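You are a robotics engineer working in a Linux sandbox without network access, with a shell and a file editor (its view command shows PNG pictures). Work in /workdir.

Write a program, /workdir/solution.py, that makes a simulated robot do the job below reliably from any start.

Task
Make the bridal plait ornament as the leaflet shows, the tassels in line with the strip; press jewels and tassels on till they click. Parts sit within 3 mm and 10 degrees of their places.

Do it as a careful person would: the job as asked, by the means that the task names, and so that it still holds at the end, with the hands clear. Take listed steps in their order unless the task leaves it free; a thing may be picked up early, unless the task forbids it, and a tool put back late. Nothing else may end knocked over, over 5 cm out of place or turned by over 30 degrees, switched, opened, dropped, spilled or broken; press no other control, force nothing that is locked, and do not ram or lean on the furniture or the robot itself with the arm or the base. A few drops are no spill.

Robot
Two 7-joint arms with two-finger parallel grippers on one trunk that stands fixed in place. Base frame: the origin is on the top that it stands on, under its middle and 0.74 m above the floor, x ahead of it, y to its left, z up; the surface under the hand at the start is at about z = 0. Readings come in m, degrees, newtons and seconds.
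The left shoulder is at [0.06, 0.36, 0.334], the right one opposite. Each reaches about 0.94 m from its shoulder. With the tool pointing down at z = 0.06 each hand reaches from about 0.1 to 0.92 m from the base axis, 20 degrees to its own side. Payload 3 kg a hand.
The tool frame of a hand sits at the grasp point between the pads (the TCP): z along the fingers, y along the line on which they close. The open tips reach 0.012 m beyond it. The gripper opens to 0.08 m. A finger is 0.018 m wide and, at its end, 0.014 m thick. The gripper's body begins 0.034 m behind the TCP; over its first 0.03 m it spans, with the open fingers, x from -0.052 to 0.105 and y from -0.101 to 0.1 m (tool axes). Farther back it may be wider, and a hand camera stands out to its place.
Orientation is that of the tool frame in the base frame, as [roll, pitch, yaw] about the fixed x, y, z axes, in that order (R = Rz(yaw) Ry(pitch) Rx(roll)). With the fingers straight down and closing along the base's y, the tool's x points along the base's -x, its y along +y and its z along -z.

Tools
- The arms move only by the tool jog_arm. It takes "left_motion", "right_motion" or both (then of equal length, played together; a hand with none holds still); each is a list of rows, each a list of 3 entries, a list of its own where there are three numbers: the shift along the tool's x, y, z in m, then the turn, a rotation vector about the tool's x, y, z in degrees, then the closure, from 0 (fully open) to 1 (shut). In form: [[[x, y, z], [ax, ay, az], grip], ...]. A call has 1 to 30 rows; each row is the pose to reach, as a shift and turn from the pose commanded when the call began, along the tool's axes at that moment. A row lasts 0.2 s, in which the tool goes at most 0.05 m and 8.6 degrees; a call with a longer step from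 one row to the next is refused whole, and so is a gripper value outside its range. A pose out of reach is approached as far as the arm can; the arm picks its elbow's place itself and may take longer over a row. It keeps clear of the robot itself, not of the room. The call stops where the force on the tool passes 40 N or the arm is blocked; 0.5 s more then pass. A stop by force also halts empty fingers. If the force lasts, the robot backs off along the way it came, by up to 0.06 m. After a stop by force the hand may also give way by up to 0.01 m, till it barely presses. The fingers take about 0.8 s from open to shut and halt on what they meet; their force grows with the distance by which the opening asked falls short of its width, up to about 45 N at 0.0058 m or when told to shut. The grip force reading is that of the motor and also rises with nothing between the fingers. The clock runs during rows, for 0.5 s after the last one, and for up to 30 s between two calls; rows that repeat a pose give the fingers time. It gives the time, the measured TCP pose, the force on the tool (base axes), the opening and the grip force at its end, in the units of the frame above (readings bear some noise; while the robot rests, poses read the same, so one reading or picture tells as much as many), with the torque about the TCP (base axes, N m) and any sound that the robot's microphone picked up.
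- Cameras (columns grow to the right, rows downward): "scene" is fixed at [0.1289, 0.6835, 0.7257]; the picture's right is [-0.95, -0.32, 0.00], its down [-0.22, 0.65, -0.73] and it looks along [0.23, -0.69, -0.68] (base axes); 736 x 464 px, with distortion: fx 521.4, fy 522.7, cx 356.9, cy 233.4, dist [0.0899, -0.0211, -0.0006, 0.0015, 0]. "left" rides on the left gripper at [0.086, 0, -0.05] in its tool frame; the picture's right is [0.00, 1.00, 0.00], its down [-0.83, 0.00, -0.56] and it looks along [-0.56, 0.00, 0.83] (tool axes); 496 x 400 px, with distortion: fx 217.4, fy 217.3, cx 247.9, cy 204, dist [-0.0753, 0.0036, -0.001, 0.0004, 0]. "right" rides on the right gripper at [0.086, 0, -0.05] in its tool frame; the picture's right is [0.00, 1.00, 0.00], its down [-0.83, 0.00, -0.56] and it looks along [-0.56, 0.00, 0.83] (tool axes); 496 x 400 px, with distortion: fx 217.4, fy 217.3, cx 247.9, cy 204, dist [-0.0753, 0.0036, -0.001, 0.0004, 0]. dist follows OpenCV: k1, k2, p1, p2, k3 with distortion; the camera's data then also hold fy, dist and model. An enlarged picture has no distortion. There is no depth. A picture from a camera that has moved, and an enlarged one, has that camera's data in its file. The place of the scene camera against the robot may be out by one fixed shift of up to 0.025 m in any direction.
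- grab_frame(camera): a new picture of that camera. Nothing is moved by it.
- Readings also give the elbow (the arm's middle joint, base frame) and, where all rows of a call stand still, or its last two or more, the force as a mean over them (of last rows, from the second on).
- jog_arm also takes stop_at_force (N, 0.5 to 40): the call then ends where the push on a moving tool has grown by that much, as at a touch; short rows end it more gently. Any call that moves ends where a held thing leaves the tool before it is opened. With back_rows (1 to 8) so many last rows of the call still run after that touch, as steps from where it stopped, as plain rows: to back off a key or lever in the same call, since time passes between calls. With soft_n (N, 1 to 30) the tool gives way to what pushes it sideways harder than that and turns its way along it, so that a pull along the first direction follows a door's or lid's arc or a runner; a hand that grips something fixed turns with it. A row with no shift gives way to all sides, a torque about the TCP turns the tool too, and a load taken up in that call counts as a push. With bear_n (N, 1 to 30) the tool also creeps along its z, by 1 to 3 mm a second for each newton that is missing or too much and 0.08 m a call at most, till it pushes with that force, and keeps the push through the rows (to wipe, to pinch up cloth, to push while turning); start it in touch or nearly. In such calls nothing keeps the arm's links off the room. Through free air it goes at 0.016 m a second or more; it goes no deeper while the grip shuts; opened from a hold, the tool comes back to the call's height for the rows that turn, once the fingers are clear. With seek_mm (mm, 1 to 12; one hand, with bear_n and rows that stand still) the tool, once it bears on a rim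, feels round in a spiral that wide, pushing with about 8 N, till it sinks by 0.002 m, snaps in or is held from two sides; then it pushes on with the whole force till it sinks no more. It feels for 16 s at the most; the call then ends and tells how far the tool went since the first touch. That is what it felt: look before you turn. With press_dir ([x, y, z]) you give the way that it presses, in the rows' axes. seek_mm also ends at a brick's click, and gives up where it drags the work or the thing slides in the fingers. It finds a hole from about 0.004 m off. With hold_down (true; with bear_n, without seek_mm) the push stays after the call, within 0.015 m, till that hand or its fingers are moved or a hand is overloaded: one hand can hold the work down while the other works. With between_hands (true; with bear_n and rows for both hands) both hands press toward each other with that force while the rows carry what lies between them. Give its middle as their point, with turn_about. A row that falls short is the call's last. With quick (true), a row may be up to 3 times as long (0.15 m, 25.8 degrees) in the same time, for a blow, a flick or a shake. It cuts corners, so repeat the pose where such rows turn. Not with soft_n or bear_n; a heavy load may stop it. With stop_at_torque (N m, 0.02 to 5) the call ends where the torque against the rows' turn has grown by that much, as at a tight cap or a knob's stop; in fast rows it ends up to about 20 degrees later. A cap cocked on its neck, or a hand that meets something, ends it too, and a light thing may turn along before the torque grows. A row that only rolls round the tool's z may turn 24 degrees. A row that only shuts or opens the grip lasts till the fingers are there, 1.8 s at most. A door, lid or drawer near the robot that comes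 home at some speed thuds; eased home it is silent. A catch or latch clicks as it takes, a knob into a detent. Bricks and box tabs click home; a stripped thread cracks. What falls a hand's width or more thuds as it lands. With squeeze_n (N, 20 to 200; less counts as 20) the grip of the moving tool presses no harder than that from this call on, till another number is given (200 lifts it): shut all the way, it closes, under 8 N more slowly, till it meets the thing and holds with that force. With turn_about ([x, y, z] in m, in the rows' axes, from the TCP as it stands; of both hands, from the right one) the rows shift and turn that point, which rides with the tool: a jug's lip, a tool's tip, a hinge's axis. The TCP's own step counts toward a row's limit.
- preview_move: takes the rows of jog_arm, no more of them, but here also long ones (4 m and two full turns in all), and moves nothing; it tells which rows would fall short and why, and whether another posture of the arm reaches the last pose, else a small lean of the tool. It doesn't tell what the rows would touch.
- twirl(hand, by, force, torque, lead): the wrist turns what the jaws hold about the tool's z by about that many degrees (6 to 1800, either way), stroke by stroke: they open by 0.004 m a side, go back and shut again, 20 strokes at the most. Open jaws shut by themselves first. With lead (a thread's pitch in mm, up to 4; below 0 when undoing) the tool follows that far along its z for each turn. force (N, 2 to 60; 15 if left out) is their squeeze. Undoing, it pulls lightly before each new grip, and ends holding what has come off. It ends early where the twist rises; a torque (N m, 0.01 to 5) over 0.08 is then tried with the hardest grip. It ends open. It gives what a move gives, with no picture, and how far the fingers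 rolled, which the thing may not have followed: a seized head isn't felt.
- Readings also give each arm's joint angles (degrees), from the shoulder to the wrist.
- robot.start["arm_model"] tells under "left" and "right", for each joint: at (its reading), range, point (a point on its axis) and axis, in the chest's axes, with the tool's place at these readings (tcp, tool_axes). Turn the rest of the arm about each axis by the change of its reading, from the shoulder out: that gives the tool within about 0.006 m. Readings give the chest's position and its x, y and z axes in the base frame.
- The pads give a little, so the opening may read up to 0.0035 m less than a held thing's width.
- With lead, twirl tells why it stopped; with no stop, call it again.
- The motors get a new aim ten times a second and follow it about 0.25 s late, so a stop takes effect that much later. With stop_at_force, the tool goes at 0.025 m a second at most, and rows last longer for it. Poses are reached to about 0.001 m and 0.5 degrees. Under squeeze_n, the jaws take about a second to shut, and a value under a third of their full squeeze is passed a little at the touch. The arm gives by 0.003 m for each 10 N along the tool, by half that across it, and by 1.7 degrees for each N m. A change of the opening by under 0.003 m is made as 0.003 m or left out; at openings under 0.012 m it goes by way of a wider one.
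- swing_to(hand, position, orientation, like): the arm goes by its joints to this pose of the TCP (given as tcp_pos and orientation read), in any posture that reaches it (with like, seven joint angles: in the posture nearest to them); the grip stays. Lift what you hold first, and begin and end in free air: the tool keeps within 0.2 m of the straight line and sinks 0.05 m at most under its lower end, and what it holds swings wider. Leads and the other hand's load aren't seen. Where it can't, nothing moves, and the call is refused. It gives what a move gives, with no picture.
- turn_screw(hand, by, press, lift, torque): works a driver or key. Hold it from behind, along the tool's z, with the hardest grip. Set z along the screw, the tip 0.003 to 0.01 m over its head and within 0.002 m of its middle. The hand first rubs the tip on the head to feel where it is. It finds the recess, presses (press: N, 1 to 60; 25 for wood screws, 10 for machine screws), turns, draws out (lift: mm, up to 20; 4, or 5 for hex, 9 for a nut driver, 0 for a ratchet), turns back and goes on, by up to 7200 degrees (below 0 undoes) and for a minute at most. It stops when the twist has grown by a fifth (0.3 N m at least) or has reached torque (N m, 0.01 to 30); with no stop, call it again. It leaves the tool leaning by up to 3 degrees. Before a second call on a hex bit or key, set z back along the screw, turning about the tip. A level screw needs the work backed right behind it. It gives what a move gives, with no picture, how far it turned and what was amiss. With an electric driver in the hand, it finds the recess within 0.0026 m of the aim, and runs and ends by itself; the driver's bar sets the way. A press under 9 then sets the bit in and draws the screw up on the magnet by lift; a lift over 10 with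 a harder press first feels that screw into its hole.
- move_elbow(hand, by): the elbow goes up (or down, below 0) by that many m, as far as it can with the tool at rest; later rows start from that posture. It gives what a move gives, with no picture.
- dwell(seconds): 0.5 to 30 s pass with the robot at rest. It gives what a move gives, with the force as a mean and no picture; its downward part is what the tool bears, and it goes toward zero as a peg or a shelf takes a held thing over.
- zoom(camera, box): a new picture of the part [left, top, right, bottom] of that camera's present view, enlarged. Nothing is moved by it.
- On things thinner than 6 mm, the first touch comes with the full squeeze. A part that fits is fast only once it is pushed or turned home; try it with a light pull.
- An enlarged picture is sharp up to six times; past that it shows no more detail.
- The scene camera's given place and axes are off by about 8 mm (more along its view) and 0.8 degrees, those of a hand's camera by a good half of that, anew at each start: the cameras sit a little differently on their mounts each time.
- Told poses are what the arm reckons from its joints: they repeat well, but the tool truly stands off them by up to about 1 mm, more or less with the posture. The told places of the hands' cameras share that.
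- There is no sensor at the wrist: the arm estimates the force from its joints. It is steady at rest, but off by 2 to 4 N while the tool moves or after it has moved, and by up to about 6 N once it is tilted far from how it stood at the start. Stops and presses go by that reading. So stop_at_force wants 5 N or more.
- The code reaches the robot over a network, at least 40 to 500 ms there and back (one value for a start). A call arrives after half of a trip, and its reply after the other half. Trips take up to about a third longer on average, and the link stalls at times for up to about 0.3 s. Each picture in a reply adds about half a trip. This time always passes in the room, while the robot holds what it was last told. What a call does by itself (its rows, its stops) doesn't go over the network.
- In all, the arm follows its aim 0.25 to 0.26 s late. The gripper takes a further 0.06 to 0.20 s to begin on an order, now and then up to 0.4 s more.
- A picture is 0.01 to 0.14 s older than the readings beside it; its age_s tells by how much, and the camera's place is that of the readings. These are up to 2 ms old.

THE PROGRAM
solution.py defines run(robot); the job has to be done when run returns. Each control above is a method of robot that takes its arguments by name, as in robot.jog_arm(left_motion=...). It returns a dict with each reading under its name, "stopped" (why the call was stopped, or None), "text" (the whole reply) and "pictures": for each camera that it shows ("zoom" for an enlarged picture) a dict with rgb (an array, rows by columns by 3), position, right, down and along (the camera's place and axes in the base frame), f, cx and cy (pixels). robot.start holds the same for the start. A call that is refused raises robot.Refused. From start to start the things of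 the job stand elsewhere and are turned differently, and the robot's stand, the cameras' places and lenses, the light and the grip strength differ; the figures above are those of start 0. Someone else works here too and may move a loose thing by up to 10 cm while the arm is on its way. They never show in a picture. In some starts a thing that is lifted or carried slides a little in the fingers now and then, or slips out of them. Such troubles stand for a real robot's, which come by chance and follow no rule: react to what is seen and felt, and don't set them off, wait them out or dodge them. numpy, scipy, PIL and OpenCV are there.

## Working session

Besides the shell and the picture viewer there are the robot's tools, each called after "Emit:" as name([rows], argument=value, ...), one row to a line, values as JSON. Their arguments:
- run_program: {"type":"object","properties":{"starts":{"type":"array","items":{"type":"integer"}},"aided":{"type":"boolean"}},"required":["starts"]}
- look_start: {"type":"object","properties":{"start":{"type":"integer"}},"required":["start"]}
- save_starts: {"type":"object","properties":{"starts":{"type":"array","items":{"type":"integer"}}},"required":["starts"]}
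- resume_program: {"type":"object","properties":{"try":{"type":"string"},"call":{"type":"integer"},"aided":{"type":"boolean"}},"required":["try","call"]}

Start 0 reads:
time_s: 0.0
left_tcp_pos: [0.5268, 0.2487, 0.2664]
left_orientation: [180.0, 0.0, 180.0]
left_wrist_force: [0.0, 0.0, 0.0]
left_moment: [0.0, 0.0, 0.0]
left_width: 0.0801
left_grip_force: 0.0
left_joint angles: [7.1, -6.8, 6.2, 136.8, 1.0, 49.9, 12.7]
left_elbow: [0.1029, 0.3461, 0.6569]
right_tcp_pos: [0.6516, -0.1645, 0.2866]
right_orientation: [-180.0, 0.0, 180.0]
right_wrist_force: [0.0, 0.0, 0.0]
right_moment: [0.0, 0.0, 0.0]
right_width: 0.0801
right_grip_force: 0.1
right_joint angles: [14.7, 15.2, 3.9, 105.3, -1.2, 59.6, 19.0]
right_elbow: [0.2159, -0.3131, 0.617]
chest position: [-0.0001, 0.0, 0.334]
chest axes: [[1.0, 0.0, 0.0], [0.0, 1.0, 0.0], [0.0, 0.0, 1.0]]
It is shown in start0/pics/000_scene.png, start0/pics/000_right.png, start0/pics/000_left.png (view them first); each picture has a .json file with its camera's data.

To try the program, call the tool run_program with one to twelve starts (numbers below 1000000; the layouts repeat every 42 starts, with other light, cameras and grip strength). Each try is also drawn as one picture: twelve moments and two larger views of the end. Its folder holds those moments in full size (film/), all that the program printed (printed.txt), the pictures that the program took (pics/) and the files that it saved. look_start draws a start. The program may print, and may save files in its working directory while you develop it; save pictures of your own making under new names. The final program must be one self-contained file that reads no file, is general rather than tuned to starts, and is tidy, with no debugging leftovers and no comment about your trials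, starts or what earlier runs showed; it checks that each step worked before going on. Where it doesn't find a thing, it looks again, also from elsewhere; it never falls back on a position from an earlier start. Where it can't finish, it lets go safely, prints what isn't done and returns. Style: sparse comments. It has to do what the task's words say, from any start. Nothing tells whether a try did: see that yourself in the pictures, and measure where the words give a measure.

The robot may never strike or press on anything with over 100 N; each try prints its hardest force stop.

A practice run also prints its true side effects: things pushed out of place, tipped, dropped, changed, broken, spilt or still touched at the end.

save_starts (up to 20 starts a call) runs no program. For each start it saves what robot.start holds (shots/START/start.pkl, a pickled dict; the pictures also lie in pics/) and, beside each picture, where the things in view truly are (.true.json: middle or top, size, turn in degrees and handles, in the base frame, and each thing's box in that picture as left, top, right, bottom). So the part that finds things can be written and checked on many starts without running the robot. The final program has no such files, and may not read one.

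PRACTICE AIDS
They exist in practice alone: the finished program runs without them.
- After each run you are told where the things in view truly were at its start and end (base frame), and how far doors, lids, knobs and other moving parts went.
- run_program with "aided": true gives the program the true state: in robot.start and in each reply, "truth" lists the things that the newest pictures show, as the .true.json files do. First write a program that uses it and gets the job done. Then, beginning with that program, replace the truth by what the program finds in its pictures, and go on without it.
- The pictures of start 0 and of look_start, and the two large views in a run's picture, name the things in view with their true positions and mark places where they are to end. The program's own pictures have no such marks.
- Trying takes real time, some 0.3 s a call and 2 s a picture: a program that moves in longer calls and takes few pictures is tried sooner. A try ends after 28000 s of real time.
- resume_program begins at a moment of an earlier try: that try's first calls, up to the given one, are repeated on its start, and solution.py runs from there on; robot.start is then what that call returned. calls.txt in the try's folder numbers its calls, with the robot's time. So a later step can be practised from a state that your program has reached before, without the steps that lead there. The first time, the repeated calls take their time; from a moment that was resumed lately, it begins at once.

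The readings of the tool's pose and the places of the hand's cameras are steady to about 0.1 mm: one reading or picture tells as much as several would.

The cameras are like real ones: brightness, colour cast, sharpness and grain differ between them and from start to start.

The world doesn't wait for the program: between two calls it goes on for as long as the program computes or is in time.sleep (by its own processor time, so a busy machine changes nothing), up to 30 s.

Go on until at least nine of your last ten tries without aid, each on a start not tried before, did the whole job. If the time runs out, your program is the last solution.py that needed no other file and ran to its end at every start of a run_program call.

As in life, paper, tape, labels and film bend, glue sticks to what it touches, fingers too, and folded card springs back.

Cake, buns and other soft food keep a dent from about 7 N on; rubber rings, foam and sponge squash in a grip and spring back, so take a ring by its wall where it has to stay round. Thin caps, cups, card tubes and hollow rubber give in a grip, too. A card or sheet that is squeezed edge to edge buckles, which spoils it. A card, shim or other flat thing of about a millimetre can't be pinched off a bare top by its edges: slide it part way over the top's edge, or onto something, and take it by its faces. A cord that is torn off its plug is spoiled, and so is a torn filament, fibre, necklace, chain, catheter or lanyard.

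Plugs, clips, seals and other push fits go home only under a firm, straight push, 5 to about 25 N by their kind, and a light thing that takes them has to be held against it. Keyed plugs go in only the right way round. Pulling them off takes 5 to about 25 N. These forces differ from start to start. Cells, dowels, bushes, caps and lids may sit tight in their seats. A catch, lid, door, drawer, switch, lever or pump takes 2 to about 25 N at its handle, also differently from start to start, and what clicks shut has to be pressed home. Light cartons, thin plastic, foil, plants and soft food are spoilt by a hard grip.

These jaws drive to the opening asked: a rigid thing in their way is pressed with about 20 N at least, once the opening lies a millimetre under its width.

```bash
cd /workdir; ls -laR . | head -50; cat start0/pics/*.json; nproc; free -g
```

```text
.:
total 16
drwxr-xr-x  4 agent agent 4096 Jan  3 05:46 .
drwxr-xr-x 22 root  root  4096 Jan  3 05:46 ..
drwxr-xr-x  2 agent agent 4096 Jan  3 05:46 pics
drwxr-xr-x  3 agent agent 4096 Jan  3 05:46 start0

./pics:
total 8
drwxr-xr-x 2 agent agent 4096 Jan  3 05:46 .
drwxr-xr-x 4 agent agent 4096 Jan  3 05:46 ..

./start0:
total 12
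drwxr-xr-x 3 agent agent 4096 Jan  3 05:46 .
drwxr-xr-x 4 agent agent 4096 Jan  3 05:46 ..
drwxr-xr-x 2 agent agent 4096 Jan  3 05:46 pics

./start0/pics:
total 1028
drwxr-xr-x 2 agent agent   4096 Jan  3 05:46 .
drwxr-xr-x 3 agent agent   4096 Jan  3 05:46 ..
-rw-r--r-- 1 agent agent    272 Jan  1  1970 000_left.json
-rw-r--r-- 1 agent agent 302756 Jan  1  1970 000_left.png
-rw-r--r-- 1 agent agent    273 Jan  1  1970 000_right.json
-rw-r--r-- 1 agent agent 240032 Jan  1  1970 000_right.png
-rw-r--r-- 1 agent agent    278 Jan  1  1970 000_scene.json
-rw-r--r-- 1 agent agent 487014 Jan  1  1970 000_scene.png
{"position": [0.4407, 0.248, 0.3166], "right": [-0.0007, 1.0, 0.0001], "down": [0.8262, 0.0005, 0.5633], "along": [0.5633, 0.0004, -0.8262], "f": 217.4, "cx": 247.9, "cy": 204.0, "fy": 217.3, "dist": [-0.0753, 0.0036, -0.001, 0.0004, 0], "model": "radial", "age_s": 0.038}{"position": [0.5656, -0.1645, 0.3378], "right": [-0.0016, 1.0, 0.0001], "down": [0.8269, 0.0013, 0.5625], "along": [0.5625, 0.001, -0.8269], "f": 217.4, "cx": 247.9, "cy": 204.0, "fy": 217.3, "dist": [-0.0753, 0.0036, -0.001, 0.0004, 0], "model": "radial", "age_s": 0.037}{"position": [0.1289, 0.6835, 0.7257], "right": [-0.9471, -0.3211, 0.0], "down": [-0.2191, 0.6464, -0.7309], "along": [0.2347, -0.6922, -0.6825], "f": 521.4, "cx": 356.9, "cy": 233.4, "fy": 522.7, "dist": [0.0899, -0.0211, -0.0006, 0.0015, 0], "model": "radial", "age_s": 0.035}2
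               total        used        free      shared  buff/cache   available
Mem:               3           0           3           0           0           3
Swap:              0           0           0
```

View /workdir/start0/pics/000_scene.png

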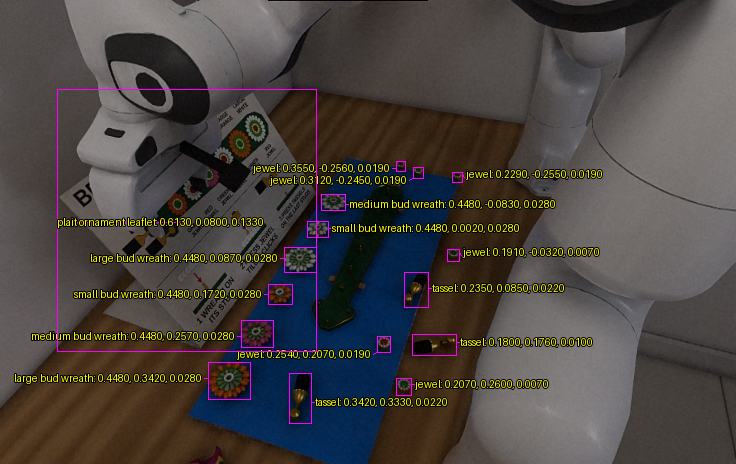

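View /workdir/start0/pics/000_right.png

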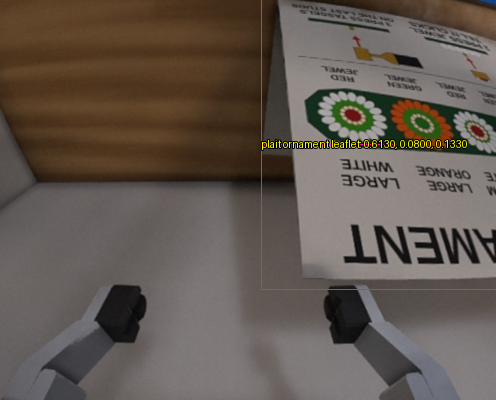

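View /workdir/start0/pics/000_left.png

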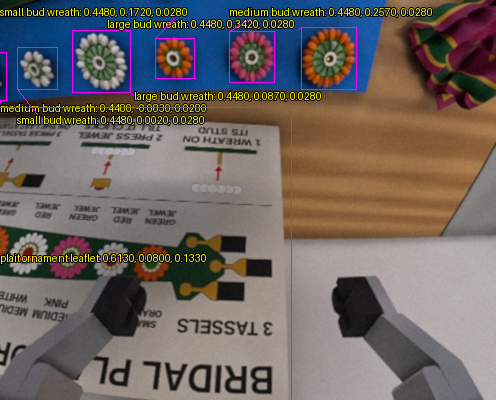

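Emit:
save_starts(starts=[0,1,2,3,4,5,6,7,8,9,10,11,12,13,14,15,16,17,18,19])

```text
shots/0: start.pkl, pics/000_scene.true.json, pics/000_right.true.json, pics/000_left.true.json
shots/1: start.pkl, pics/000_scene.true.json, pics/000_right.true.json, pics/000_left.true.json
shots/2: start.pkl, pics/000_scene.true.json, pics/000_right.true.json, pics/000_left.true.json
shots/3: start.pkl, pics/000_scene.true.json, pics/000_right.true.json, pics/000_left.true.json
shots/4: start.pkl, pics/000_scene.true.json, pics/000_right.true.json, pics/000_left.true.json
shots/5: start.pkl, pics/000_scene.true.json, pics/000_right.true.json, pics/000_left.true.json
shots/6: start.pkl, pics/000_scene.true.json, pics/000_right.true.json, pics/000_left.true.json
shots/7: start.pkl, pics/000_scene.true.json, pics/000_right.true.json, pics/000_left.true.json
shots/8: start.pkl, pics/000_scene.true.json, pics/000_right.true.json, pics/000_left.true.json
shots/9: start.pkl, pics/000_scene.true.json, pics/000_right.true.json, pics/000_left.true.json
shots/10: start.pkl, pics/000_scene.true.json, pics/000_right.true.json, pics/000_left.true.json
shots/11: start.pkl, pics/000_scene.true.json, pics/000_right.true.json, pics/000_left.true.json
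shots/12: start.pkl, pics/000_scene.true.json, pics/000_right.true.json, pics/000_left.true.json
shots/13: start.pkl, pics/000_scene.true.json, pics/000_right.true.json, pics/000_left.true.json
shots/14: start.pkl, pics/000_scene.true.json, pics/000_right.true.json, pics/000_left.true.json
shots/15: start.pkl, pics/000_scene.true.json, pics/000_right.true.json, pics/000_left.true.json
shots/16: start.pkl, pics/000_scene.true.json, pics/000_right.true.json, pics/000_left.true.json
shots/17: start.pkl, pics/000_scene.true.json, pics/000_right.true.json, pics/000_left.true.json
shots/18: start.pkl, pics/000_scene.true.json, pics/000_right.true.json, pics/000_left.true.json
shots/19: start.pkl, pics/000_scene.true.json, pics/000_right.true.json, pics/000_left.true.json
```

Emit:
look_start(start=1)

```text
time_s: 0.0
left_tcp_pos: [0.4985, 0.2325, 0.247]
left_orientation: [-180.0, 0.0, 180.0]
left_wrist_force: [0.0, 0.0, 0.0]
left_moment: [0.0, 0.0, 0.0]
left_width: 0.0801
left_grip_force: 0.0
left_joint angles: [-13.0, -9.9, 29.1, 142.2, 6.6, 46.7, 11.3]
left_elbow: [0.085, 0.3249, 0.6579]
right_tcp_pos: [0.57, -0.1915, 0.3372]
right_orientation: [-180.0, 0.0, 180.0]
right_wrist_force: [0.0, 0.0, 0.0]
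right_moment: [0.0, 0.0, 0.0]
right_width: 0.0801
right_grip_force: 0.0
right_joint angles: [13.8, -2.0, 4.4, 120.1, 0.2, 61.9, 18.1]
right_elbow: [0.1278, -0.337, 0.653]
chest position: [0.0, 0.0001, 0.3341]
chest axes: [[1.0, 0.0, 0.0], [0.0, 1.0, 0.0], [0.0, 0.0, 1.0]]
pictures: runs/002_start1/pics/000_scene.png, runs/002_start1/pics/000_right.png, runs/002_start1/pics/000_left.png
```

```bash
cd /workdir; ls shots/0 shots/0/pics; cat shots/0/pics/000_scene.true.json; echo; python3 -c "
import pickle
d=pickle.load(open('shots/0/start.pkl','rb'))
for k,v in d.items():
    if k=='pictures':
        for c,p in v.items(): print(c,{a:(b if a!='rgb' else b.shape) for a,b in p.items()})
    else: print(k,v)
"
```

```text
shots/0:
pics
start.pkl

shots/0/pics:
000_left.json
000_left.png
000_left.true.json
000_right.json
000_right.png
000_right.true.json
000_scene.json
000_scene.png
000_scene.true.json
{"time_s": 0.0, "things": [{"name": "large bud wreath", "centre": [0.448, 0.087, 0.028], "size": [0.057, 0.057, 0.012], "yaw": -90.0, "tilt": 0, "foot_top_z": [0.022, 0.034], "box": [284, 247, 316, 272]}, {"name": "large bud wreath", "centre": [0.448, 0.342, 0.028], "size": [0.057, 0.057, 0.012], "yaw": -59.0, "tilt": 0, "foot_top_z": [0.022, 0.034], "box": [208, 362, 250, 399]}, {"name": "medium bud wreath", "centre": [0.448, -0.083, 0.028], "size": [0.048, 0.048, 0.012], "yaw": -28.0, "tilt": 0, "foot_top_z": [0.022, 0.034], "box": [321, 194, 345, 210]}, {"name": "medium bud wreath", "centre": [0.448, 0.257, 0.028], "size": [0.048, 0.048, 0.012], "yaw": 3.0, "tilt": 0, "foot_top_z": [0.022, 0.034], "box": [241, 320, 273, 347]}, {"name": "small bud wreath", "centre": [0.448, 0.002, 0.028], "size": [0.039, 0.039, 0.012], "yaw": 34.0, "tilt": 0, "foot_top_z": [0.022, 0.034], "box":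 [307, 221, 328, 237]}, {"name": "small bud wreath", "centre": [0.448, 0.172, 0.028], "size": [0.039, 0.039, 0.012], "yaw": 65.0, "tilt": 0, "foot_top_z": [0.022, 0.034], "box": [268, 284, 292, 304]}, {"name": "jewel", "centre": [0.355, -0.256, 0.019], "size": [0.021, 0.021, 0.015], "yaw": -62.0, "tilt": 0, "foot_top_z": [0.012, 0.027], "box": [396, 161, 405, 171]}, {"name": "jewel", "centre": [0.207, 0.26, 0.007], "size": [0.021, 0.021, 0.015], "yaw": -75.0, "tilt": 0, "foot_top_z": [0.0, 0.015], "box": [396, 378, 411, 395]}, {"name": "jewel", "centre": [0.229, -0.255, 0.019], "size": [0.021, 0.021, 0.015], "yaw": -13.0, "tilt": 0, "foot_top_z": [0.012, 0.027], "box": [452, 172, 462, 182]}, {"name": "jewel", "centre": [0.191, -0.032, 0.007], "size": [0.021, 0.021, 0.015], "yaw": 76.0, "tilt": 0, "foot_top_z": [0.0, 0.015], "box": [447, 249, 459, 261]}, {"name": "jewel", "centre": [0.254, 0.207, 0.019], "size": [0.021, 0.021, 0.015], "yaw": -42.0, "tilt": 0, "foot_top_z": [0.012, 0.027], "box": [377, 336, 390, 352]}, {"name": "jewel", "centre": [0.312, -0.245, 0.019], "size": [0.021, 0.021, 0.015], "yaw": -130.0, "tilt": 0, "foot_top_z": [0.012, 0.027], "box": [413, 167, 423, 178]}, {"name": "tassel", "centre": [0.18, 0.176, 0.01], "size": [0.069, 0.02, 0.021], "yaw": -147.0, "tilt": 1, "foot_top_z": [-0.001, 0.021], "box": [412, 334, 456, 355]}, {"name": "tassel", "centre": [0.342, 0.333, 0.022], "size": [0.069, 0.02, 0.021], "yaw": 101.0, "tilt": 1, "foot_top_z": [0.011, 0.033], "box": [289, 373, 311, 423]}, {"name": "tassel", "centre": [0.235, 0.085, 0.022], "size": [0.069, 0.02, 0.021], "yaw": 80.0, "tilt": 1, "foot_top_z": [0.011, 0.033], "box": [404, 272, 428, 307]}, {"name": "plait ornament leaflet", "centre": [0.613, 0.08, 0.133], "size": [0.42, 0.193, 0.265], "yaw":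 -94.0, "tilt": 0, "foot_top_z": [0.0, 0.265], "box": [57, 89, 316, 351]}]}
stopped None
text time_s: 0.0
left_tcp_pos: [0.5268, 0.2487, 0.2664]
left_orientation: [180.0, 0.0, 180.0]
left_wrist_force: [0.0, 0.0, 0.0]
left_moment: [0.0, 0.0, 0.0]
left_width: 0.0801
left_grip_force: 0.0
left_joint angles: [7.1, -6.8, 6.2, 136.8, 1.0, 49.9, 12.7]
left_elbow: [0.1029, 0.3461, 0.6569]
right_tcp_pos: [0.6516, -0.1645, 0.2866]
right_orientation: [-180.0, 0.0, 180.0]
right_wrist_force: [0.0, 0.0, 0.0]
right_moment: [0.0, 0.0, 0.0]
right_width: 0.0801
right_grip_force: 0.1
right_joint angles: [14.7, 15.2, 3.9, 105.3, -1.2, 59.6, 19.0]
right_elbow: [0.2159, -0.3131, 0.617]
chest position: [-0.0001, 0.0, 0.334]
chest axes: [[1.0, 0.0, 0.0], [0.0, 1.0, 0.0], [0.0, 0.0, 1.0]]
time_s 0.0
left_tcp_pos [0.5268, 0.2487, 0.2664]
left_orientation [180.0, 0.0, 180.0]
left_wrist_force [0.0, 0.0, 0.0]
left_moment [0.0, 0.0, 0.0]
left_width 0.0801
left_grip_force 0.0
left_joint angles [7.1, -6.8, 6.2, 136.8, 1.0, 49.9, 12.7]
left_elbow [0.1029, 0.3461, 0.6569]
right_tcp_pos [0.6516, -0.1645, 0.2866]
right_orientation [-180.0, 0.0, 180.0]
right_wrist_force [0.0, 0.0, 0.0]
right_moment [0.0, 0.0, 0.0]
right_width 0.0801
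right_grip_force 0.1
right_joint angles [14.7, 15.2, 3.9, 105.3, -1.2, 59.6, 19.0]
right_elbow [0.2159, -0.3131, 0.617]
chest position [-0.0001, 0.0, 0.334]
chest axes [[1.0, 0.0, 0.0], [0.0, 1.0, 0.0], [0.0, 0.0, 1.0]]
scene {'position': array([0.1289, 0.6835, 0.7257]), 'right': array([-0.9471, -0.3211,  0.    ]), 'down': array([-0.2191,  0.6464, -0.7309]), 'along': array([ 0.2347, -0.6922, -0.6825]), 'f': 521.4, 'cx': 356.9, 'cy': 233.4, 'fy': 522.7, 'dist': array([ 0.0899, -0.0211, -0.0006,  0.0015,  0.    ]), 'model': 'radial', 'age_s': 0.035, 'rgb': (464, 736, 3)}
right {'position': array([ 0.5656, -0.1645,  0.3378]), 'right': array([-1.6e-03,  1.0e+00,  1.0e-04]), 'down': array([0.8269, 0.0013, 0.5625]), 'along': array([ 0.5625,  0.001 , -0.8269]), 'f': 217.4, 'cx': 247.9, 'cy': 204.0, 'fy': 217.3, 'dist': array([-0.0753,  0.0036, -0.001 ,  0.0004,  0.    ]), 'model': 'radial', 'age_s': 0.037, 'rgb': (400, 496, 3)}
left {'position': array([0.4407, 0.248 , 0.3166]), 'right': array([-7.e-04,  1.e+00,  1.e-04]), 'down': array([8.262e-01, 5.000e-04, 5.633e-01]), 'along': array([ 5.633e-01,  4.000e-04, -8.262e-01]), 'f': 217.4, 'cx': 247.9, 'cy': 204.0, 'fy': 217.3, 'dist': array([-0.0753,  0.0036, -0.001 ,  0.0004,  0.    ]), 'model': 'radial', 'age_s': 0.038, 'rgb': (400, 496, 3)}
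arm_model {'left': {'at': [7.13, -6.75, 6.21, 136.82, 0.95, 49.88, 12.67], 'range': [[-164.0, 164.0], [-99.0, 99.0], [-164.0, 164.0], [6.0, 174.0], [-164.0, 164.0], [-33.0, 179.0], [-209.0, 119.0]], 'point': [[0.06, 0.36, 0.0], [0.06, 0.36, 0.0], [0.0231, 0.3646, 0.3138], [0.1028, 0.3457, 0.3235], [0.4409, 0.2682, 0.1392], [0.4409, 0.2682, 0.1392], [0.5268, 0.2488, 0.0323]], 'axis': [[0.0, 0.0, -1.0], [0.1241, 0.9923, 0.0], [0.1167, -0.0146, -0.9931], [0.2299, 0.9731, 0.0127], [-0.7463, 0.1679, 0.6441], [0.2195, 0.9756, 0.0], [-0.0003, 0.0001, 1.0]], 'slides': [False, False, False, False, False, False, False], 'tcp': [0.5269, 0.2488, -0.0677], 'tool_axes': [[-1.0, 0.0002, -0.0003], [0.0002, 1.0, -0.0001], [0.0003, -0.0001, -1.0]]}, 'right': {'at': [14.74, 15.23, 3.86, 105.27, -1.17, 59.58, 19.02], 'range': [[-164.0, 164.0], [-99.0, 99.0], [-164.0, 164.0], [6.0, 174.0], [-164.0, 164.0], [-33.0, 179.0], [-209.0, 119.0]], 'point': [[0.06, -0.36, 0.0], [0.06, -0.36, 0.0], [0.1403, -0.3389, 0.3049], [0.2157, -0.3133, 0.2833], [0.5686, -0.1931, 0.1598], [0.5686, -0.1931, 0.1598], [0.6517, -0.1644, 0.0527]], 'axis': [[0.0, 0.0, 1.0], [-0.2544, 0.9671, 0.0], [0.254, 0.0668, 0.9649], [-0.3167, 0.9483, 0.0177], [0.8147, 0.2816, -0.5069], [-0.3266, 0.9452, 0.0001], [-0.0006, -0.0002, -1.0]], 'slides': [False, False, False, False, False, False, False], 'tcp': [0.6516, -0.1644, -0.0473], 'tool_axes': [[-1.0, -0.0007, 0.0006], [-0.0007, 1.0, -0.0002], [-0.0006, -0.0002, -1.0]]}}
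```

View /workdir/runs/002_start1/pics/000_scene.png

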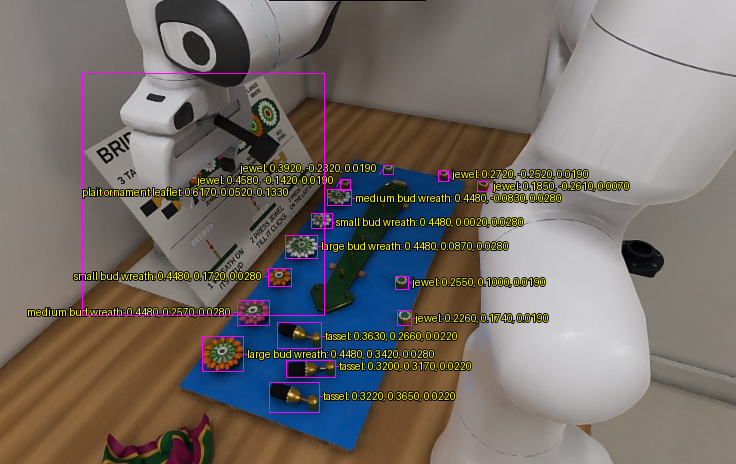

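Emit:
save_starts(starts=[20,21,22,23,24,25,26,27,28,29,30,31,32,33,34,35,36,37,38,39])

```text
shots/20: start.pkl, pics/000_scene.true.json, pics/000_right.true.json, pics/000_left.true.json
shots/21: start.pkl, pics/000_scene.true.json, pics/000_right.true.json, pics/000_left.true.json
shots/22: start.pkl, pics/000_scene.true.json, pics/000_right.true.json, pics/000_left.true.json
shots/23: start.pkl, pics/000_scene.true.json, pics/000_right.true.json, pics/000_left.true.json
shots/24: start.pkl, pics/000_scene.true.json, pics/000_right.true.json, pics/000_left.true.json
shots/25: start.pkl, pics/000_scene.true.json, pics/000_right.true.json, pics/000_left.true.json
shots/26: start.pkl, pics/000_scene.true.json, pics/000_right.true.json, pics/000_left.true.json
shots/27: start.pkl, pics/000_scene.true.json, pics/000_right.true.json, pics/000_left.true.json
shots/28: start.pkl, pics/000_scene.true.json, pics/000_right.true.json, pics/000_left.true.json
shots/29: start.pkl, pics/000_scene.true.json, pics/000_right.true.json, pics/000_left.true.json
shots/30: start.pkl, pics/000_scene.true.json, pics/000_right.true.json, pics/000_left.true.json
shots/31: start.pkl, pics/000_scene.true.json, pics/000_right.true.json, pics/000_left.true.json
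shots/32: start.pkl, pics/000_scene.true.json, pics/000_right.true.json, pics/000_left.true.json
shots/33: start.pkl, pics/000_scene.true.json, pics/000_right.true.json, pics/000_left.true.json
shots/34: start.pkl, pics/000_scene.true.json, pics/000_right.true.json, pics/000_left.true.json
shots/35: start.pkl, pics/000_scene.true.json, pics/000_right.true.json, pics/000_left.true.json
shots/36: start.pkl, pics/000_scene.true.json, pics/000_right.true.json, pics/000_left.true.json
shots/37: start.pkl, pics/000_scene.true.json, pics/000_right.true.json, pics/000_left.true.json
shots/38: start.pkl, pics/000_scene.true.json, pics/000_right.true.json, pics/000_left.true.json
shots/39: start.pkl, pics/000_scene.true.json, pics/000_right.true.json, pics/000_left.true.json
```

Emit:
save_starts(starts=[40,41,42,43])

```text
shots/40: start.pkl, pics/000_scene.true.json, pics/000_right.true.json, pics/000_left.true.json
shots/41: start.pkl, pics/000_scene.true.json, pics/000_right.true.json, pics/000_left.true.json
shots/42: start.pkl, pics/000_scene.true.json, pics/000_right.true.json, pics/000_left.true.json
shots/43: start.pkl, pics/000_scene.true.json, pics/000_right.true.json, pics/000_left.true.json
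```

```bash
cd /workdir; mkdir -p dev; cat > dev/mont.py <<'E'
import pickle,numpy as np,cv2
for k in range(4):
    ims=[]
    for s in range(k*12,k*12+12):
        if s<44:
            d=pickle.load(open(f'shots/{s}/start.pkl','rb'))
            im=d['pictures']['scene']['rgb'][:,:,::-1].copy()[40:,60:560]
        else: im=np.zeros_like(ims[0])
        im=im.copy()
        cv2.putText(im,str(s),(5,25),0,0.9,(0,255,255),2)
        ims.append(im)
    cv2.imwrite(f'dev/m{k}.png',np.vstack([np.hstack(ims[i*4:i*4+4]) for i in range(3)]))
E
python3 dev/mont.py
python3 - <<'E'
import json,pickle
for s in range(44):
    th={}
    for c in ('scene','left','right'):
        for t in json.load(open(f'/workdir/shots/{s}/pics/000_{c}.true.json'))['things']:
            th[(t['name'],tuple(t['centre']))]=t
    d=pickle.load(open(f'/workdir/shots/{s}/start.pkl','rb'))
    print(s,'L',d['left_tcp_pos'],'R',d['right_tcp_pos'],'cam',d['pictures']['scene']['position'],d['chest position'])
    names=sorted(set(k[0] for k in th))
    for n in names:
        if 'wreath' in n: continue
        print('   ',n[:10],' '.join('(%.3f %.3f %.3f%s)'%(*t['centre'],' %d'%t['yaw'] if n!='jewel' else '') for k,t in th.items() if k[0]==n))
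    print('    W',' '.join('%s(%.3f %.3f %.3f)'%(k[0][0],*t['centre']) for k,t in th.items() if 'wreath' in k[0]))
    if s>11: break
E
```

```text
0 L [0.5268, 0.2487, 0.2664] R [0.6516, -0.1645, 0.2866] cam [0.1289 0.6835 0.7257] [-0.0001, 0.0, 0.334]
    jewel (0.355 -0.256 0.019) (0.207 0.260 0.007) (0.229 -0.255 0.019) (0.191 -0.032 0.007) (0.254 0.207 0.019) (0.312 -0.245 0.019)
    plait orna (0.613 0.080 0.133 -94)
    tassel (0.180 0.176 0.010 -147) (0.342 0.333 0.022 101) (0.235 0.085 0.022 80)
    W l(0.448 0.087 0.028) l(0.448 0.342 0.028) m(0.448 -0.083 0.028) m(0.448 0.257 0.028) s(0.448 0.002 0.028) s(0.448 0.172 0.028)
1 L [0.4985, 0.2325, 0.247] R [0.57, -0.1915, 0.3372] cam [0.0815 0.7075 0.6401] [0.0, 0.0001, 0.3341]
    jewel (0.272 -0.252 0.019) (0.226 0.174 0.019) (0.185 -0.261 0.007) (0.392 -0.232 0.019) (0.458 -0.142 0.019) (0.255 0.100 0.019)
    plait orna (0.617 0.052 0.133 -91)
    tassel (0.320 0.317 0.022 -156) (0.363 0.266 0.022 178) (0.322 0.365 0.022 180)
    W l(0.448 0.087 0.028) l(0.448 0.342 0.028) m(0.448 -0.083 0.028) m(0.448 0.257 0.028) s(0.448 0.002 0.028) s(0.448 0.172 0.028)
2 L [0.5793, 0.3396, 0.2577] R [0.4688, -0.2115, 0.3508] cam [ 7.000e-04 -7.800e-02  9.952e-01] [0.0, 0.0002, 0.334]
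    jewel (0.315 -0.330 0.019) (0.231 -0.250 0.019) (0.184 -0.272 0.007) (0.264 0.055 0.019) (0.276 0.093 0.019) (0.416 -0.259 0.019)Traceback (most recent call last):
  File "<stdin>", line 12, in <module>
  File "<stdin>", line 12, in <genexpr>
KeyError: 'yaw'
```

View /workdir/dev/m0.png

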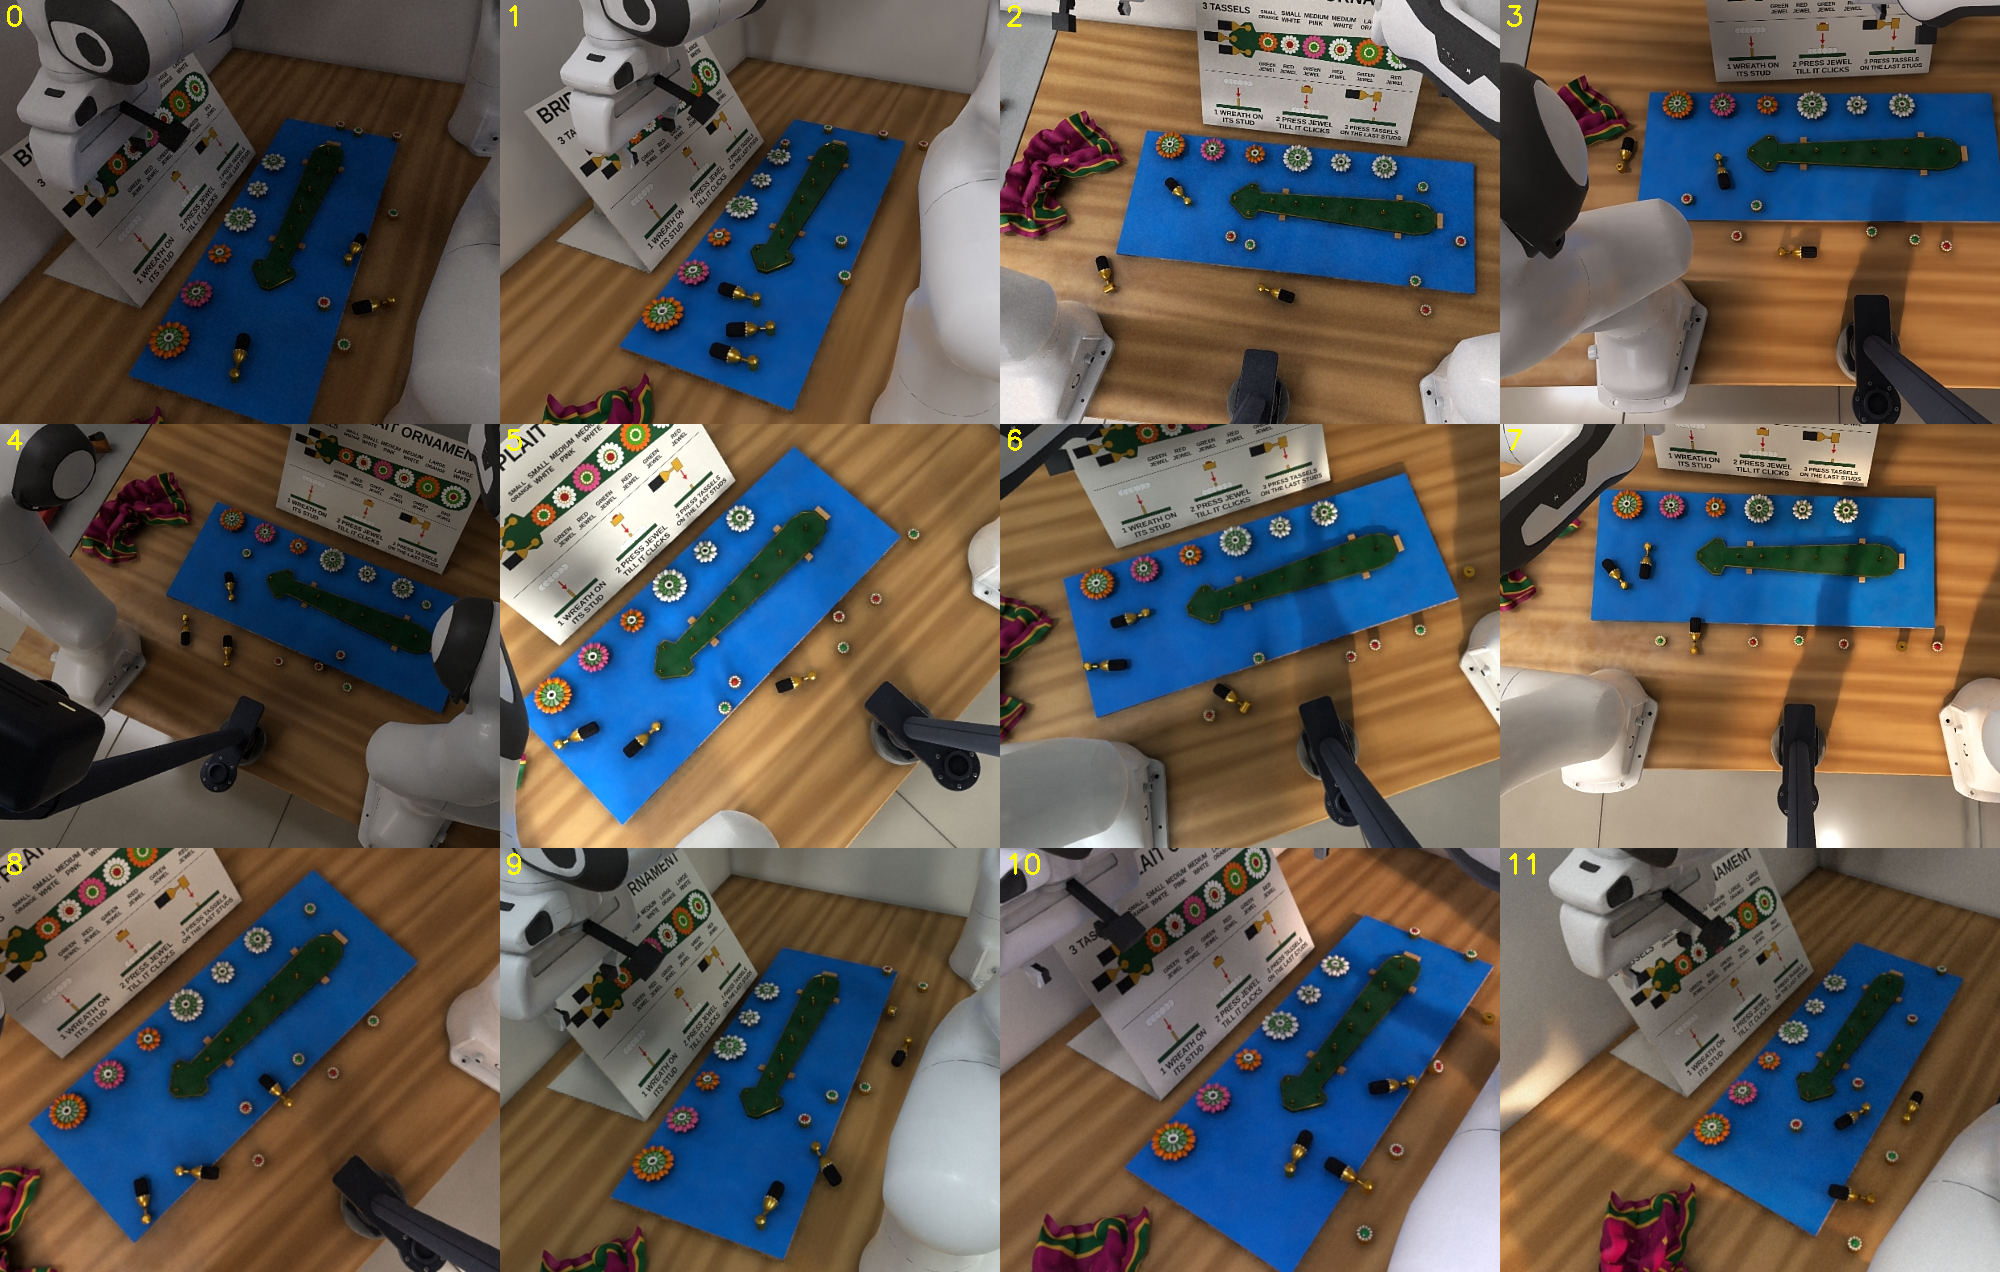

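```bash
cd /workdir; python3 - <<'E'
import json,pickle
W=set()
for s in range(44):
    th={}
    for c in ('scene','left','right'):
        for t in json.load(open(f'/workdir/shots/{s}/pics/000_{c}.true.json'))['things']:
            th[(t['name'],tuple(t.get('centre',t.get('top'))))]=t
    d=pickle.load(open(f'/workdir/shots/{s}/start.pkl','rb'))
    names=sorted(set(k[0] for k in th))
    o=[]
    for n in names:
        if 'wreath' in n: continue
        o.append(n[:1]+' '+' '.join('(%d %d %d%s%s)'%(*[round(v*1000) for v in t['centre']],' y%d'%t.get('yaw',999) if n!='jewel' else '',' T%d'%t['tilt'] if t.get('tilt',0)>2 else '') for k,t in th.items() if k[0]==n))
    print(s,' '.join(o))
    for k,t in th.items():
        if 'wreath' in k[0]: W.add((k,t.get('yaw'),t.get('tilt')))
print(W)
E
```

```text
0 j (355 -256 19) (207 260 7) (229 -255 19) (191 -32 7) (254 207 19) (312 -245 19) p (613 80 133 y-94) t (180 176 10 y-147) (342 333 22 y101) (235 85 22 y80)
1 j (272 -252 19) (226 174 19) (185 -261 7) (392 -232 19) (458 -142 19) (255 100 19) p (617 52 133 y-91) t (320 317 22 y-156) (363 266 22 y178) (322 365 22 y180)
2 j (315 -330 19) (231 -250 19) (184 -272 7) (264 55 19) (276 93 19) (416 -259 19) s (363 459 26 y999) t (183 311 10 y-150 T108) (184 -3 10 y77) (353 207 22 y-130)
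3 j (194 221 7) (247 187 19) (178 -147 7) (189 -93 7) (259 312 19) (203 -18 7) p (619 71 133 y-87) t (313 253 22 y15) (349 436 10 y172 T179) (165 114 10 y90)
4 j (211 -83 7) (386 175 19) (251 -117 19) (434 -245 19) (186 2 7) (194 -157 7) p (623 -42 133 y-91) t (167 222 10 y27) (296 173 22 y-146) (161 115 10 y-155)
5 j (252 128 19) (162 -39 7) (179 -141 7) (210 -276 7) (204 -74 7) (234 169 19) p (610 74 133 y-90) t (294 291 22 y-94) (181 57 10 y-117) (374 360 22 y70)
6 j (140 -138 7) (180 62 19) (134 -91 7) (140 -222 7) (116 171 7) (212 -343 7 T180) p (562 41 133 y-89) t (252 314 22 y75) (131 127 10 y-141 T108) (320 253 22 y-90)
7 j (188 -262 7) (186 268 7) (188 91 7) (193 3 7) (188 -83 7) (186 -194 7 T180) p (616 77 133 y-94) t (197 202 17 y179 T11) (310 357 22 y-139) (339 301 22 y-5)
8 j (190 -108 7) (246 -82 19) (250 37 19) (205 -223 7) (176 81 7) (427 -293 19) p (629 -13 133 y-90) t (258 249 22 y150) (231 162 22 y41) (234 -18 22 y-178)
9 j (204 -130 10 T90) (202 80 7) (243 -243 19) (165 -229 7) (271 188 19) (246 126 19) p (602 52 133 y-92) t (217 249 17 y-38 T14) (162 -28 10 y-98) (267 342 22 y88)
10 j (377 -251 19) (175 306 7) (212 13 12 T41) (183 -131 7 T180) (195 178 7) (266 -250 19) p (615 80 133 y-90) t (301 263 22 y100) (227 253 22 y178) (248 89 22 y-135)
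11 j (337 163 19) (172 282 7) (288 32 19) (272 -349 19) (268 -171 19) (181 129 7) p (623 -13 133 y-92) t (189 22 10 y91) (205 223 18 y-156 T14) (264 99 22 y-115)
12 j (198 -41 7) (327 345 19) (450 -198 19) (165 -184 7) (167 268 7) (271 -60 19) p (612 78 133 y-90) t (265 301 22 y46) (217 209 17 y-38 T14) (266 130 22 y5)
13 j (184 -238 7 T180) (200 279 7) (184 -324 7 T180) (283 1 19) (340 -354 19) (264 -261 19) p (621 -44 133 y-89) t (346 170 22 y172) (314 267 22 y51) (180 182 10 y-63)
14 j (270 -275 19) (199 -177 7) (301 -394 7 T180) (183 -262 7) (183 61 7 T180) (225 22 19) p (624 -34 133 y-93) t (281 205 22 y-12) (161 -68 10 y-134) (257 133 22 y57)
15 j (263 -482 7) (198 -276 7) (264 -246 19) (200 -179 7) (313 63 19) (340 -435 19) p (611 -98 133 y-92) t (170 160 10 y94) (235 47 22 y147) (525 190 10 y-88)
16 j (238 231 19) (128 -89 7) (232 -287 19) (119 -255 7) (177 -353 10 T90) p (570 19 133 y-90) s (313 509 26 y999) t (306 226 22 y-30) (184 324 22 y123)
17 j (186 -248 7) (170 -51 7) (229 59 19) (207 -124 10 T90) (446 -163 19) (201 104 7) p (607 93 133 y-92) t (162 270 10 y132) (246 382 22 y70) (268 132 22 y-94)
18 j (419 -193 19) (385 444 7 T180) (168 -202 7) (203 -186 11 T90) (176 174 7) (166 -62 7) p (602 86 133 y-91) t (246 381 22 y89) (232 219 22 y61) (327 310 22 y7)
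19 j (254 79 19) (204 -304 7) (329 -374 7) (401 -322 19) (205 -214 7) (466 -253 19) p (618 -10 133 y-92) t (274 265 22 y159) (180 226 10 y62) (198 -4 17 y-23 T14)
20 j (206 -343 10 T90) (384 163 19) (172 -124 7) (178 26 7) (259 -393 7 T180) (198 -216 7) p (610 -1 133 y-90) t (214 240 20 y-154 T18) (325 160 22 y120) (270 45 22 y-68)
21 j (254 -377 7) (160 -110 7) (201 -133 7) (317 -339 19) (184 93 7) (264 106 19) p (626 -37 133 y-90) t (214 262 17 y64 T14) (319 178 22 y-8) (359 278 22 y-12)
22 j (166 -218 7) (202 -280 7) (182 -414 7) (258 -135 19) (371 121 19) (203 -118 7) p (612 -103 133 y-92) t (307 144 22 y64) (163 72 10 y-96) (536 162 10 y142)
23 j (250 -126 19) (168 -348 7) (290 -178 19) (430 -363 19) (189 -125 7) (182 -61 7) p (614 -103 133 y-86) t (185 190 10 y-45) (188 45 10 y26) (342 119 22 y165)
24 j (236 -156 19) (254 -235 19) (427 -205 19) (235 10 19) (371 -287 19) p (617 16 133 y-93) p (353 -40 25 y-90) t (175 175 10 y-136) (193 48 16 y1 T12) (211 267 10 y-86)
25 j (286 -186 19) (193 119 7) (201 -94 7) (160 -167 10 T90) (276 -326 19) (212 -300 12 T45) p (628 -127 133 y-90) t (294 159 22 y-37) (154 -189 10 y-174) (164 -1 10 y-15)
26 j (418 -277 19) (186 -129 7 T180) (209 -82 7) (465 -264 19) (207 -249 10 T90) p (353 -28 13 y-90) p (630 -56 133 y-90) p (353 -90 25 y-90) t (276 258 22 y-92) (236 108 22 y-99)
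27 j (429 -359 19) (376 110 19) (176 -415 7) (178 -184 7) (246 -74 19) (256 -214 19) p (621 -130 133 y-87) t (253 189 22 y-23) (323 152 22 y-100) (171 103 10 y-103)
28 j (198 -45 7) (338 282 19) (245 -26 19) (178 -207 7) (236 326 19) (184 81 7) p (623 58 133 y-93) t (531 367 10 y-124) (239 134 22 y-168) (198 218 10 y-75)
29 j (181 -16 7) (308 161 19) (212 -361 12 T42) (206 -311 10 T90) (204 -245 7) (224 27 19) s (363 459 26 y999) t (244 276 22 y-124) (339 267 22 y61) (193 123 10 y-58)
30 j (286 166 19) (198 212 7) (203 -165 10 T90) (166 132 7) (419 -170 19) (209 -57 7) p (602 53 133 y-91) t (330 307 22 y178) (328 388 22 y-107) (198 352 10 y54)
31 j (436 -292 19) (189 159 7 T180) (248 -255 19) (204 -22 7) (187 -158 7) (300 -406 7 T180) p (353 -90 25 y-90) t (336 246 22 y-153) (291 172 22 y25) (199 268 10 y112)
32 j (167 179 7) (198 138 7) (254 -383 7) (289 -295 19) (257 21 19) (163 -161 7) p (609 -32 133 y-92) t (235 293 22 y179) (239 201 22 y98) (181 54 10 y162)
33 j (172 143 7) (259 -98 19) (228 26 19) (208 130 10 T90) (163 -204 7) (191 -80 7) p (615 55 133 y-91) p (353 10 25 y-90) t (190 233 10 y51) (267 148 22 y81)
34 j (317 142 19) (257 -311 19) (173 -282 7) (246 27 19) (203 -130 10 T90) (176 -65 7) p (615 -23 133 y-88) t (190 220 10 y70) (206 110 10 y-80 T72) (174 54 10 y-100)
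35 j (210 -114 7) (244 -258 19) (289 -256 19) (185 -52 7 T180) (198 12 7) (267 -218 19) p (618 -42 133 y-88) t (345 172 22 y-2) (240 289 22 y-92) (185 212 10 y12)
36 j (231 68 19) (194 321 7) (241 -213 19) (190 -231 7) (175 -186 7) (205 4 10 T90) p (628 90 133 y-92) t (229 336 22 y87) (308 342 22 y-115) (318 248 22 y21)
37 j (243 -294 19) (276 -185 19) (383 -329 19) (190 -73 7) (261 46 19) (181 -168 7 T180) p (609 -57 133 y-93) t (186 273 10 y77 T108) (161 189 10 y175) (263 -106 22 y73)
38 j (236 -295 7) (187 -10 7) (284 -254 19) (166 -174 7) (163 192 7) (273 94 19) p (620 50 133 y-88) t (208 86 10 y98) (198 258 10 y-90 T108) (315 377 22 y119)
39 j (280 118 19) (191 2 7) (172 -165 7) (227 -175 19) (266 -212 19) (167 174 7) p (614 60 133 y-92) t (214 113 15 y49 T90) (208 250 17 y14 T14) (357 256 22 y-113)
40 j (242 -39 19) (309 -273 19) (179 -122 7) (422 -227 19) (192 -183 7) p (613 3 133 y-92) s (363 509 26 y999) t (209 73 10 y-76) (339 327 22 y-79) (188 356 10 y-130)
41 j (287 55 19) (171 78 7) (180 -274 7) (188 -236 7 T180) (205 -103 7) (187 16 7) p (611 -38 133 y-87) t (283 246 22 y-90) (183 148 10 y133) (180 250 10 y53)
42 j (355 -256 19) (207 260 7) (229 -255 19) (191 -32 7) (254 207 19) (312 -245 19) p (613 80 133 y-94) t (180 176 10 y-147) (342 333 22 y101) (235 85 22 y80)
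43 j (272 -252 19) (226 174 19) (185 -261 7) (392 -232 19) (458 -142 19) (255 100 19) p (617 52 133 y-91) t (320 317 22 y-156) (362 266 22 y178) (321 365 22 y-180)
{(('small bud wreath', (0.448, 0.072, 0.028)), 65.0, 0), (('medium bud wreath', (0.448, 0.107, 0.028)), 3.0, 0), (('small bud wreath', (0.448, -0.198, 0.028)), 34.0, 0), (('large bud wreath', (0.398, 0.037, 0.028)), -90.0, 0), (('large bud wreath', (0.448, -0.013, 0.028)), -90.0, 0), (('small bud wreath', (0.448, 0.122, 0.028)), 65.0, 0), (('medium bud wreath', (0.448, 0.157, 0.028)), 3.0, 0), (('large bud wreath', (0.448, 0.292, 0.028)), -59.0, 0), (('large bud wreath', (0.448, 0.142, 0.028)), -59.0, 0), (('medium bud wreath', (0.448, 0.057, 0.028)), 3.0, 0), (('large bud wreath', (0.448, 0.037, 0.028)), -90.0, 0), (('large bud wreath', (0.398, 0.292, 0.028)), -59.0, 0), (('large bud wreath', (0.448, 0.242, 0.028)), -59.0, 0), (('small bud wreath', (0.448, 0.172, 0.028)), 65.0, 0), (('medium bud wreath', (0.448, 0.257, 0.028)), 3.0, 0), (('small bud wreath', (0.448, 0.002, 0.028)), 34.0, 0), (('large bud wreath', (0.448, -0.063, 0.028)), -90.0, 0), (('medium bud wreath', (0.398, -0.133, 0.028)), -28.0, 0), (('medium bud wreath', (0.448, -0.133, 0.028)), -28.0, 0), (('large bud wreath', (0.448, 0.087, 0.028)), -90.0, 0), (('large bud wreath', (0.448, 0.342, 0.028)), -59.0, 0), (('medium bud wreath', (0.448, -0.233, 0.028)), -28.0, 0), (('medium bud wreath', (0.448, 0.207, 0.028)), 3.0, 0), (('small bud wreath', (0.398, 0.122, 0.028)), 65.0, 0), (('small bud wreath', (0.398, -0.048, 0.028)), 34.0, 0), (('large bud wreath', (0.448, 0.192, 0.028)), -59.0, 0), (('small bud wreath', (0.448, 0.022, 0.028)), 65.0, 0), (('medium bud wreath', (0.448, -0.083, 0.028)), -28.0, 0), (('small bud wreath', (0.448, -0.028, 0.028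)), 65.0, 0), (('small bud wreath', (0.448, -0.148, 0.028)), 34.0, 0), (('medium bud wreath', (0.448, -0.283, 0.028)), -28.0, 0), (('medium bud wreath', (0.398, 0.207, 0.028)), 3.0, 0), (('medium bud wreath', (0.448, -0.183, 0.028)), -28.0, 0), (('small bud wreath', (0.448, -0.048, 0.028)), 34.0, 0), (('small bud wreath', (0.448, -0.098, 0.028)), 34.0, 0), (('large bud wreath', (0.448, -0.113, 0.028)), -90.0, 0)}
```

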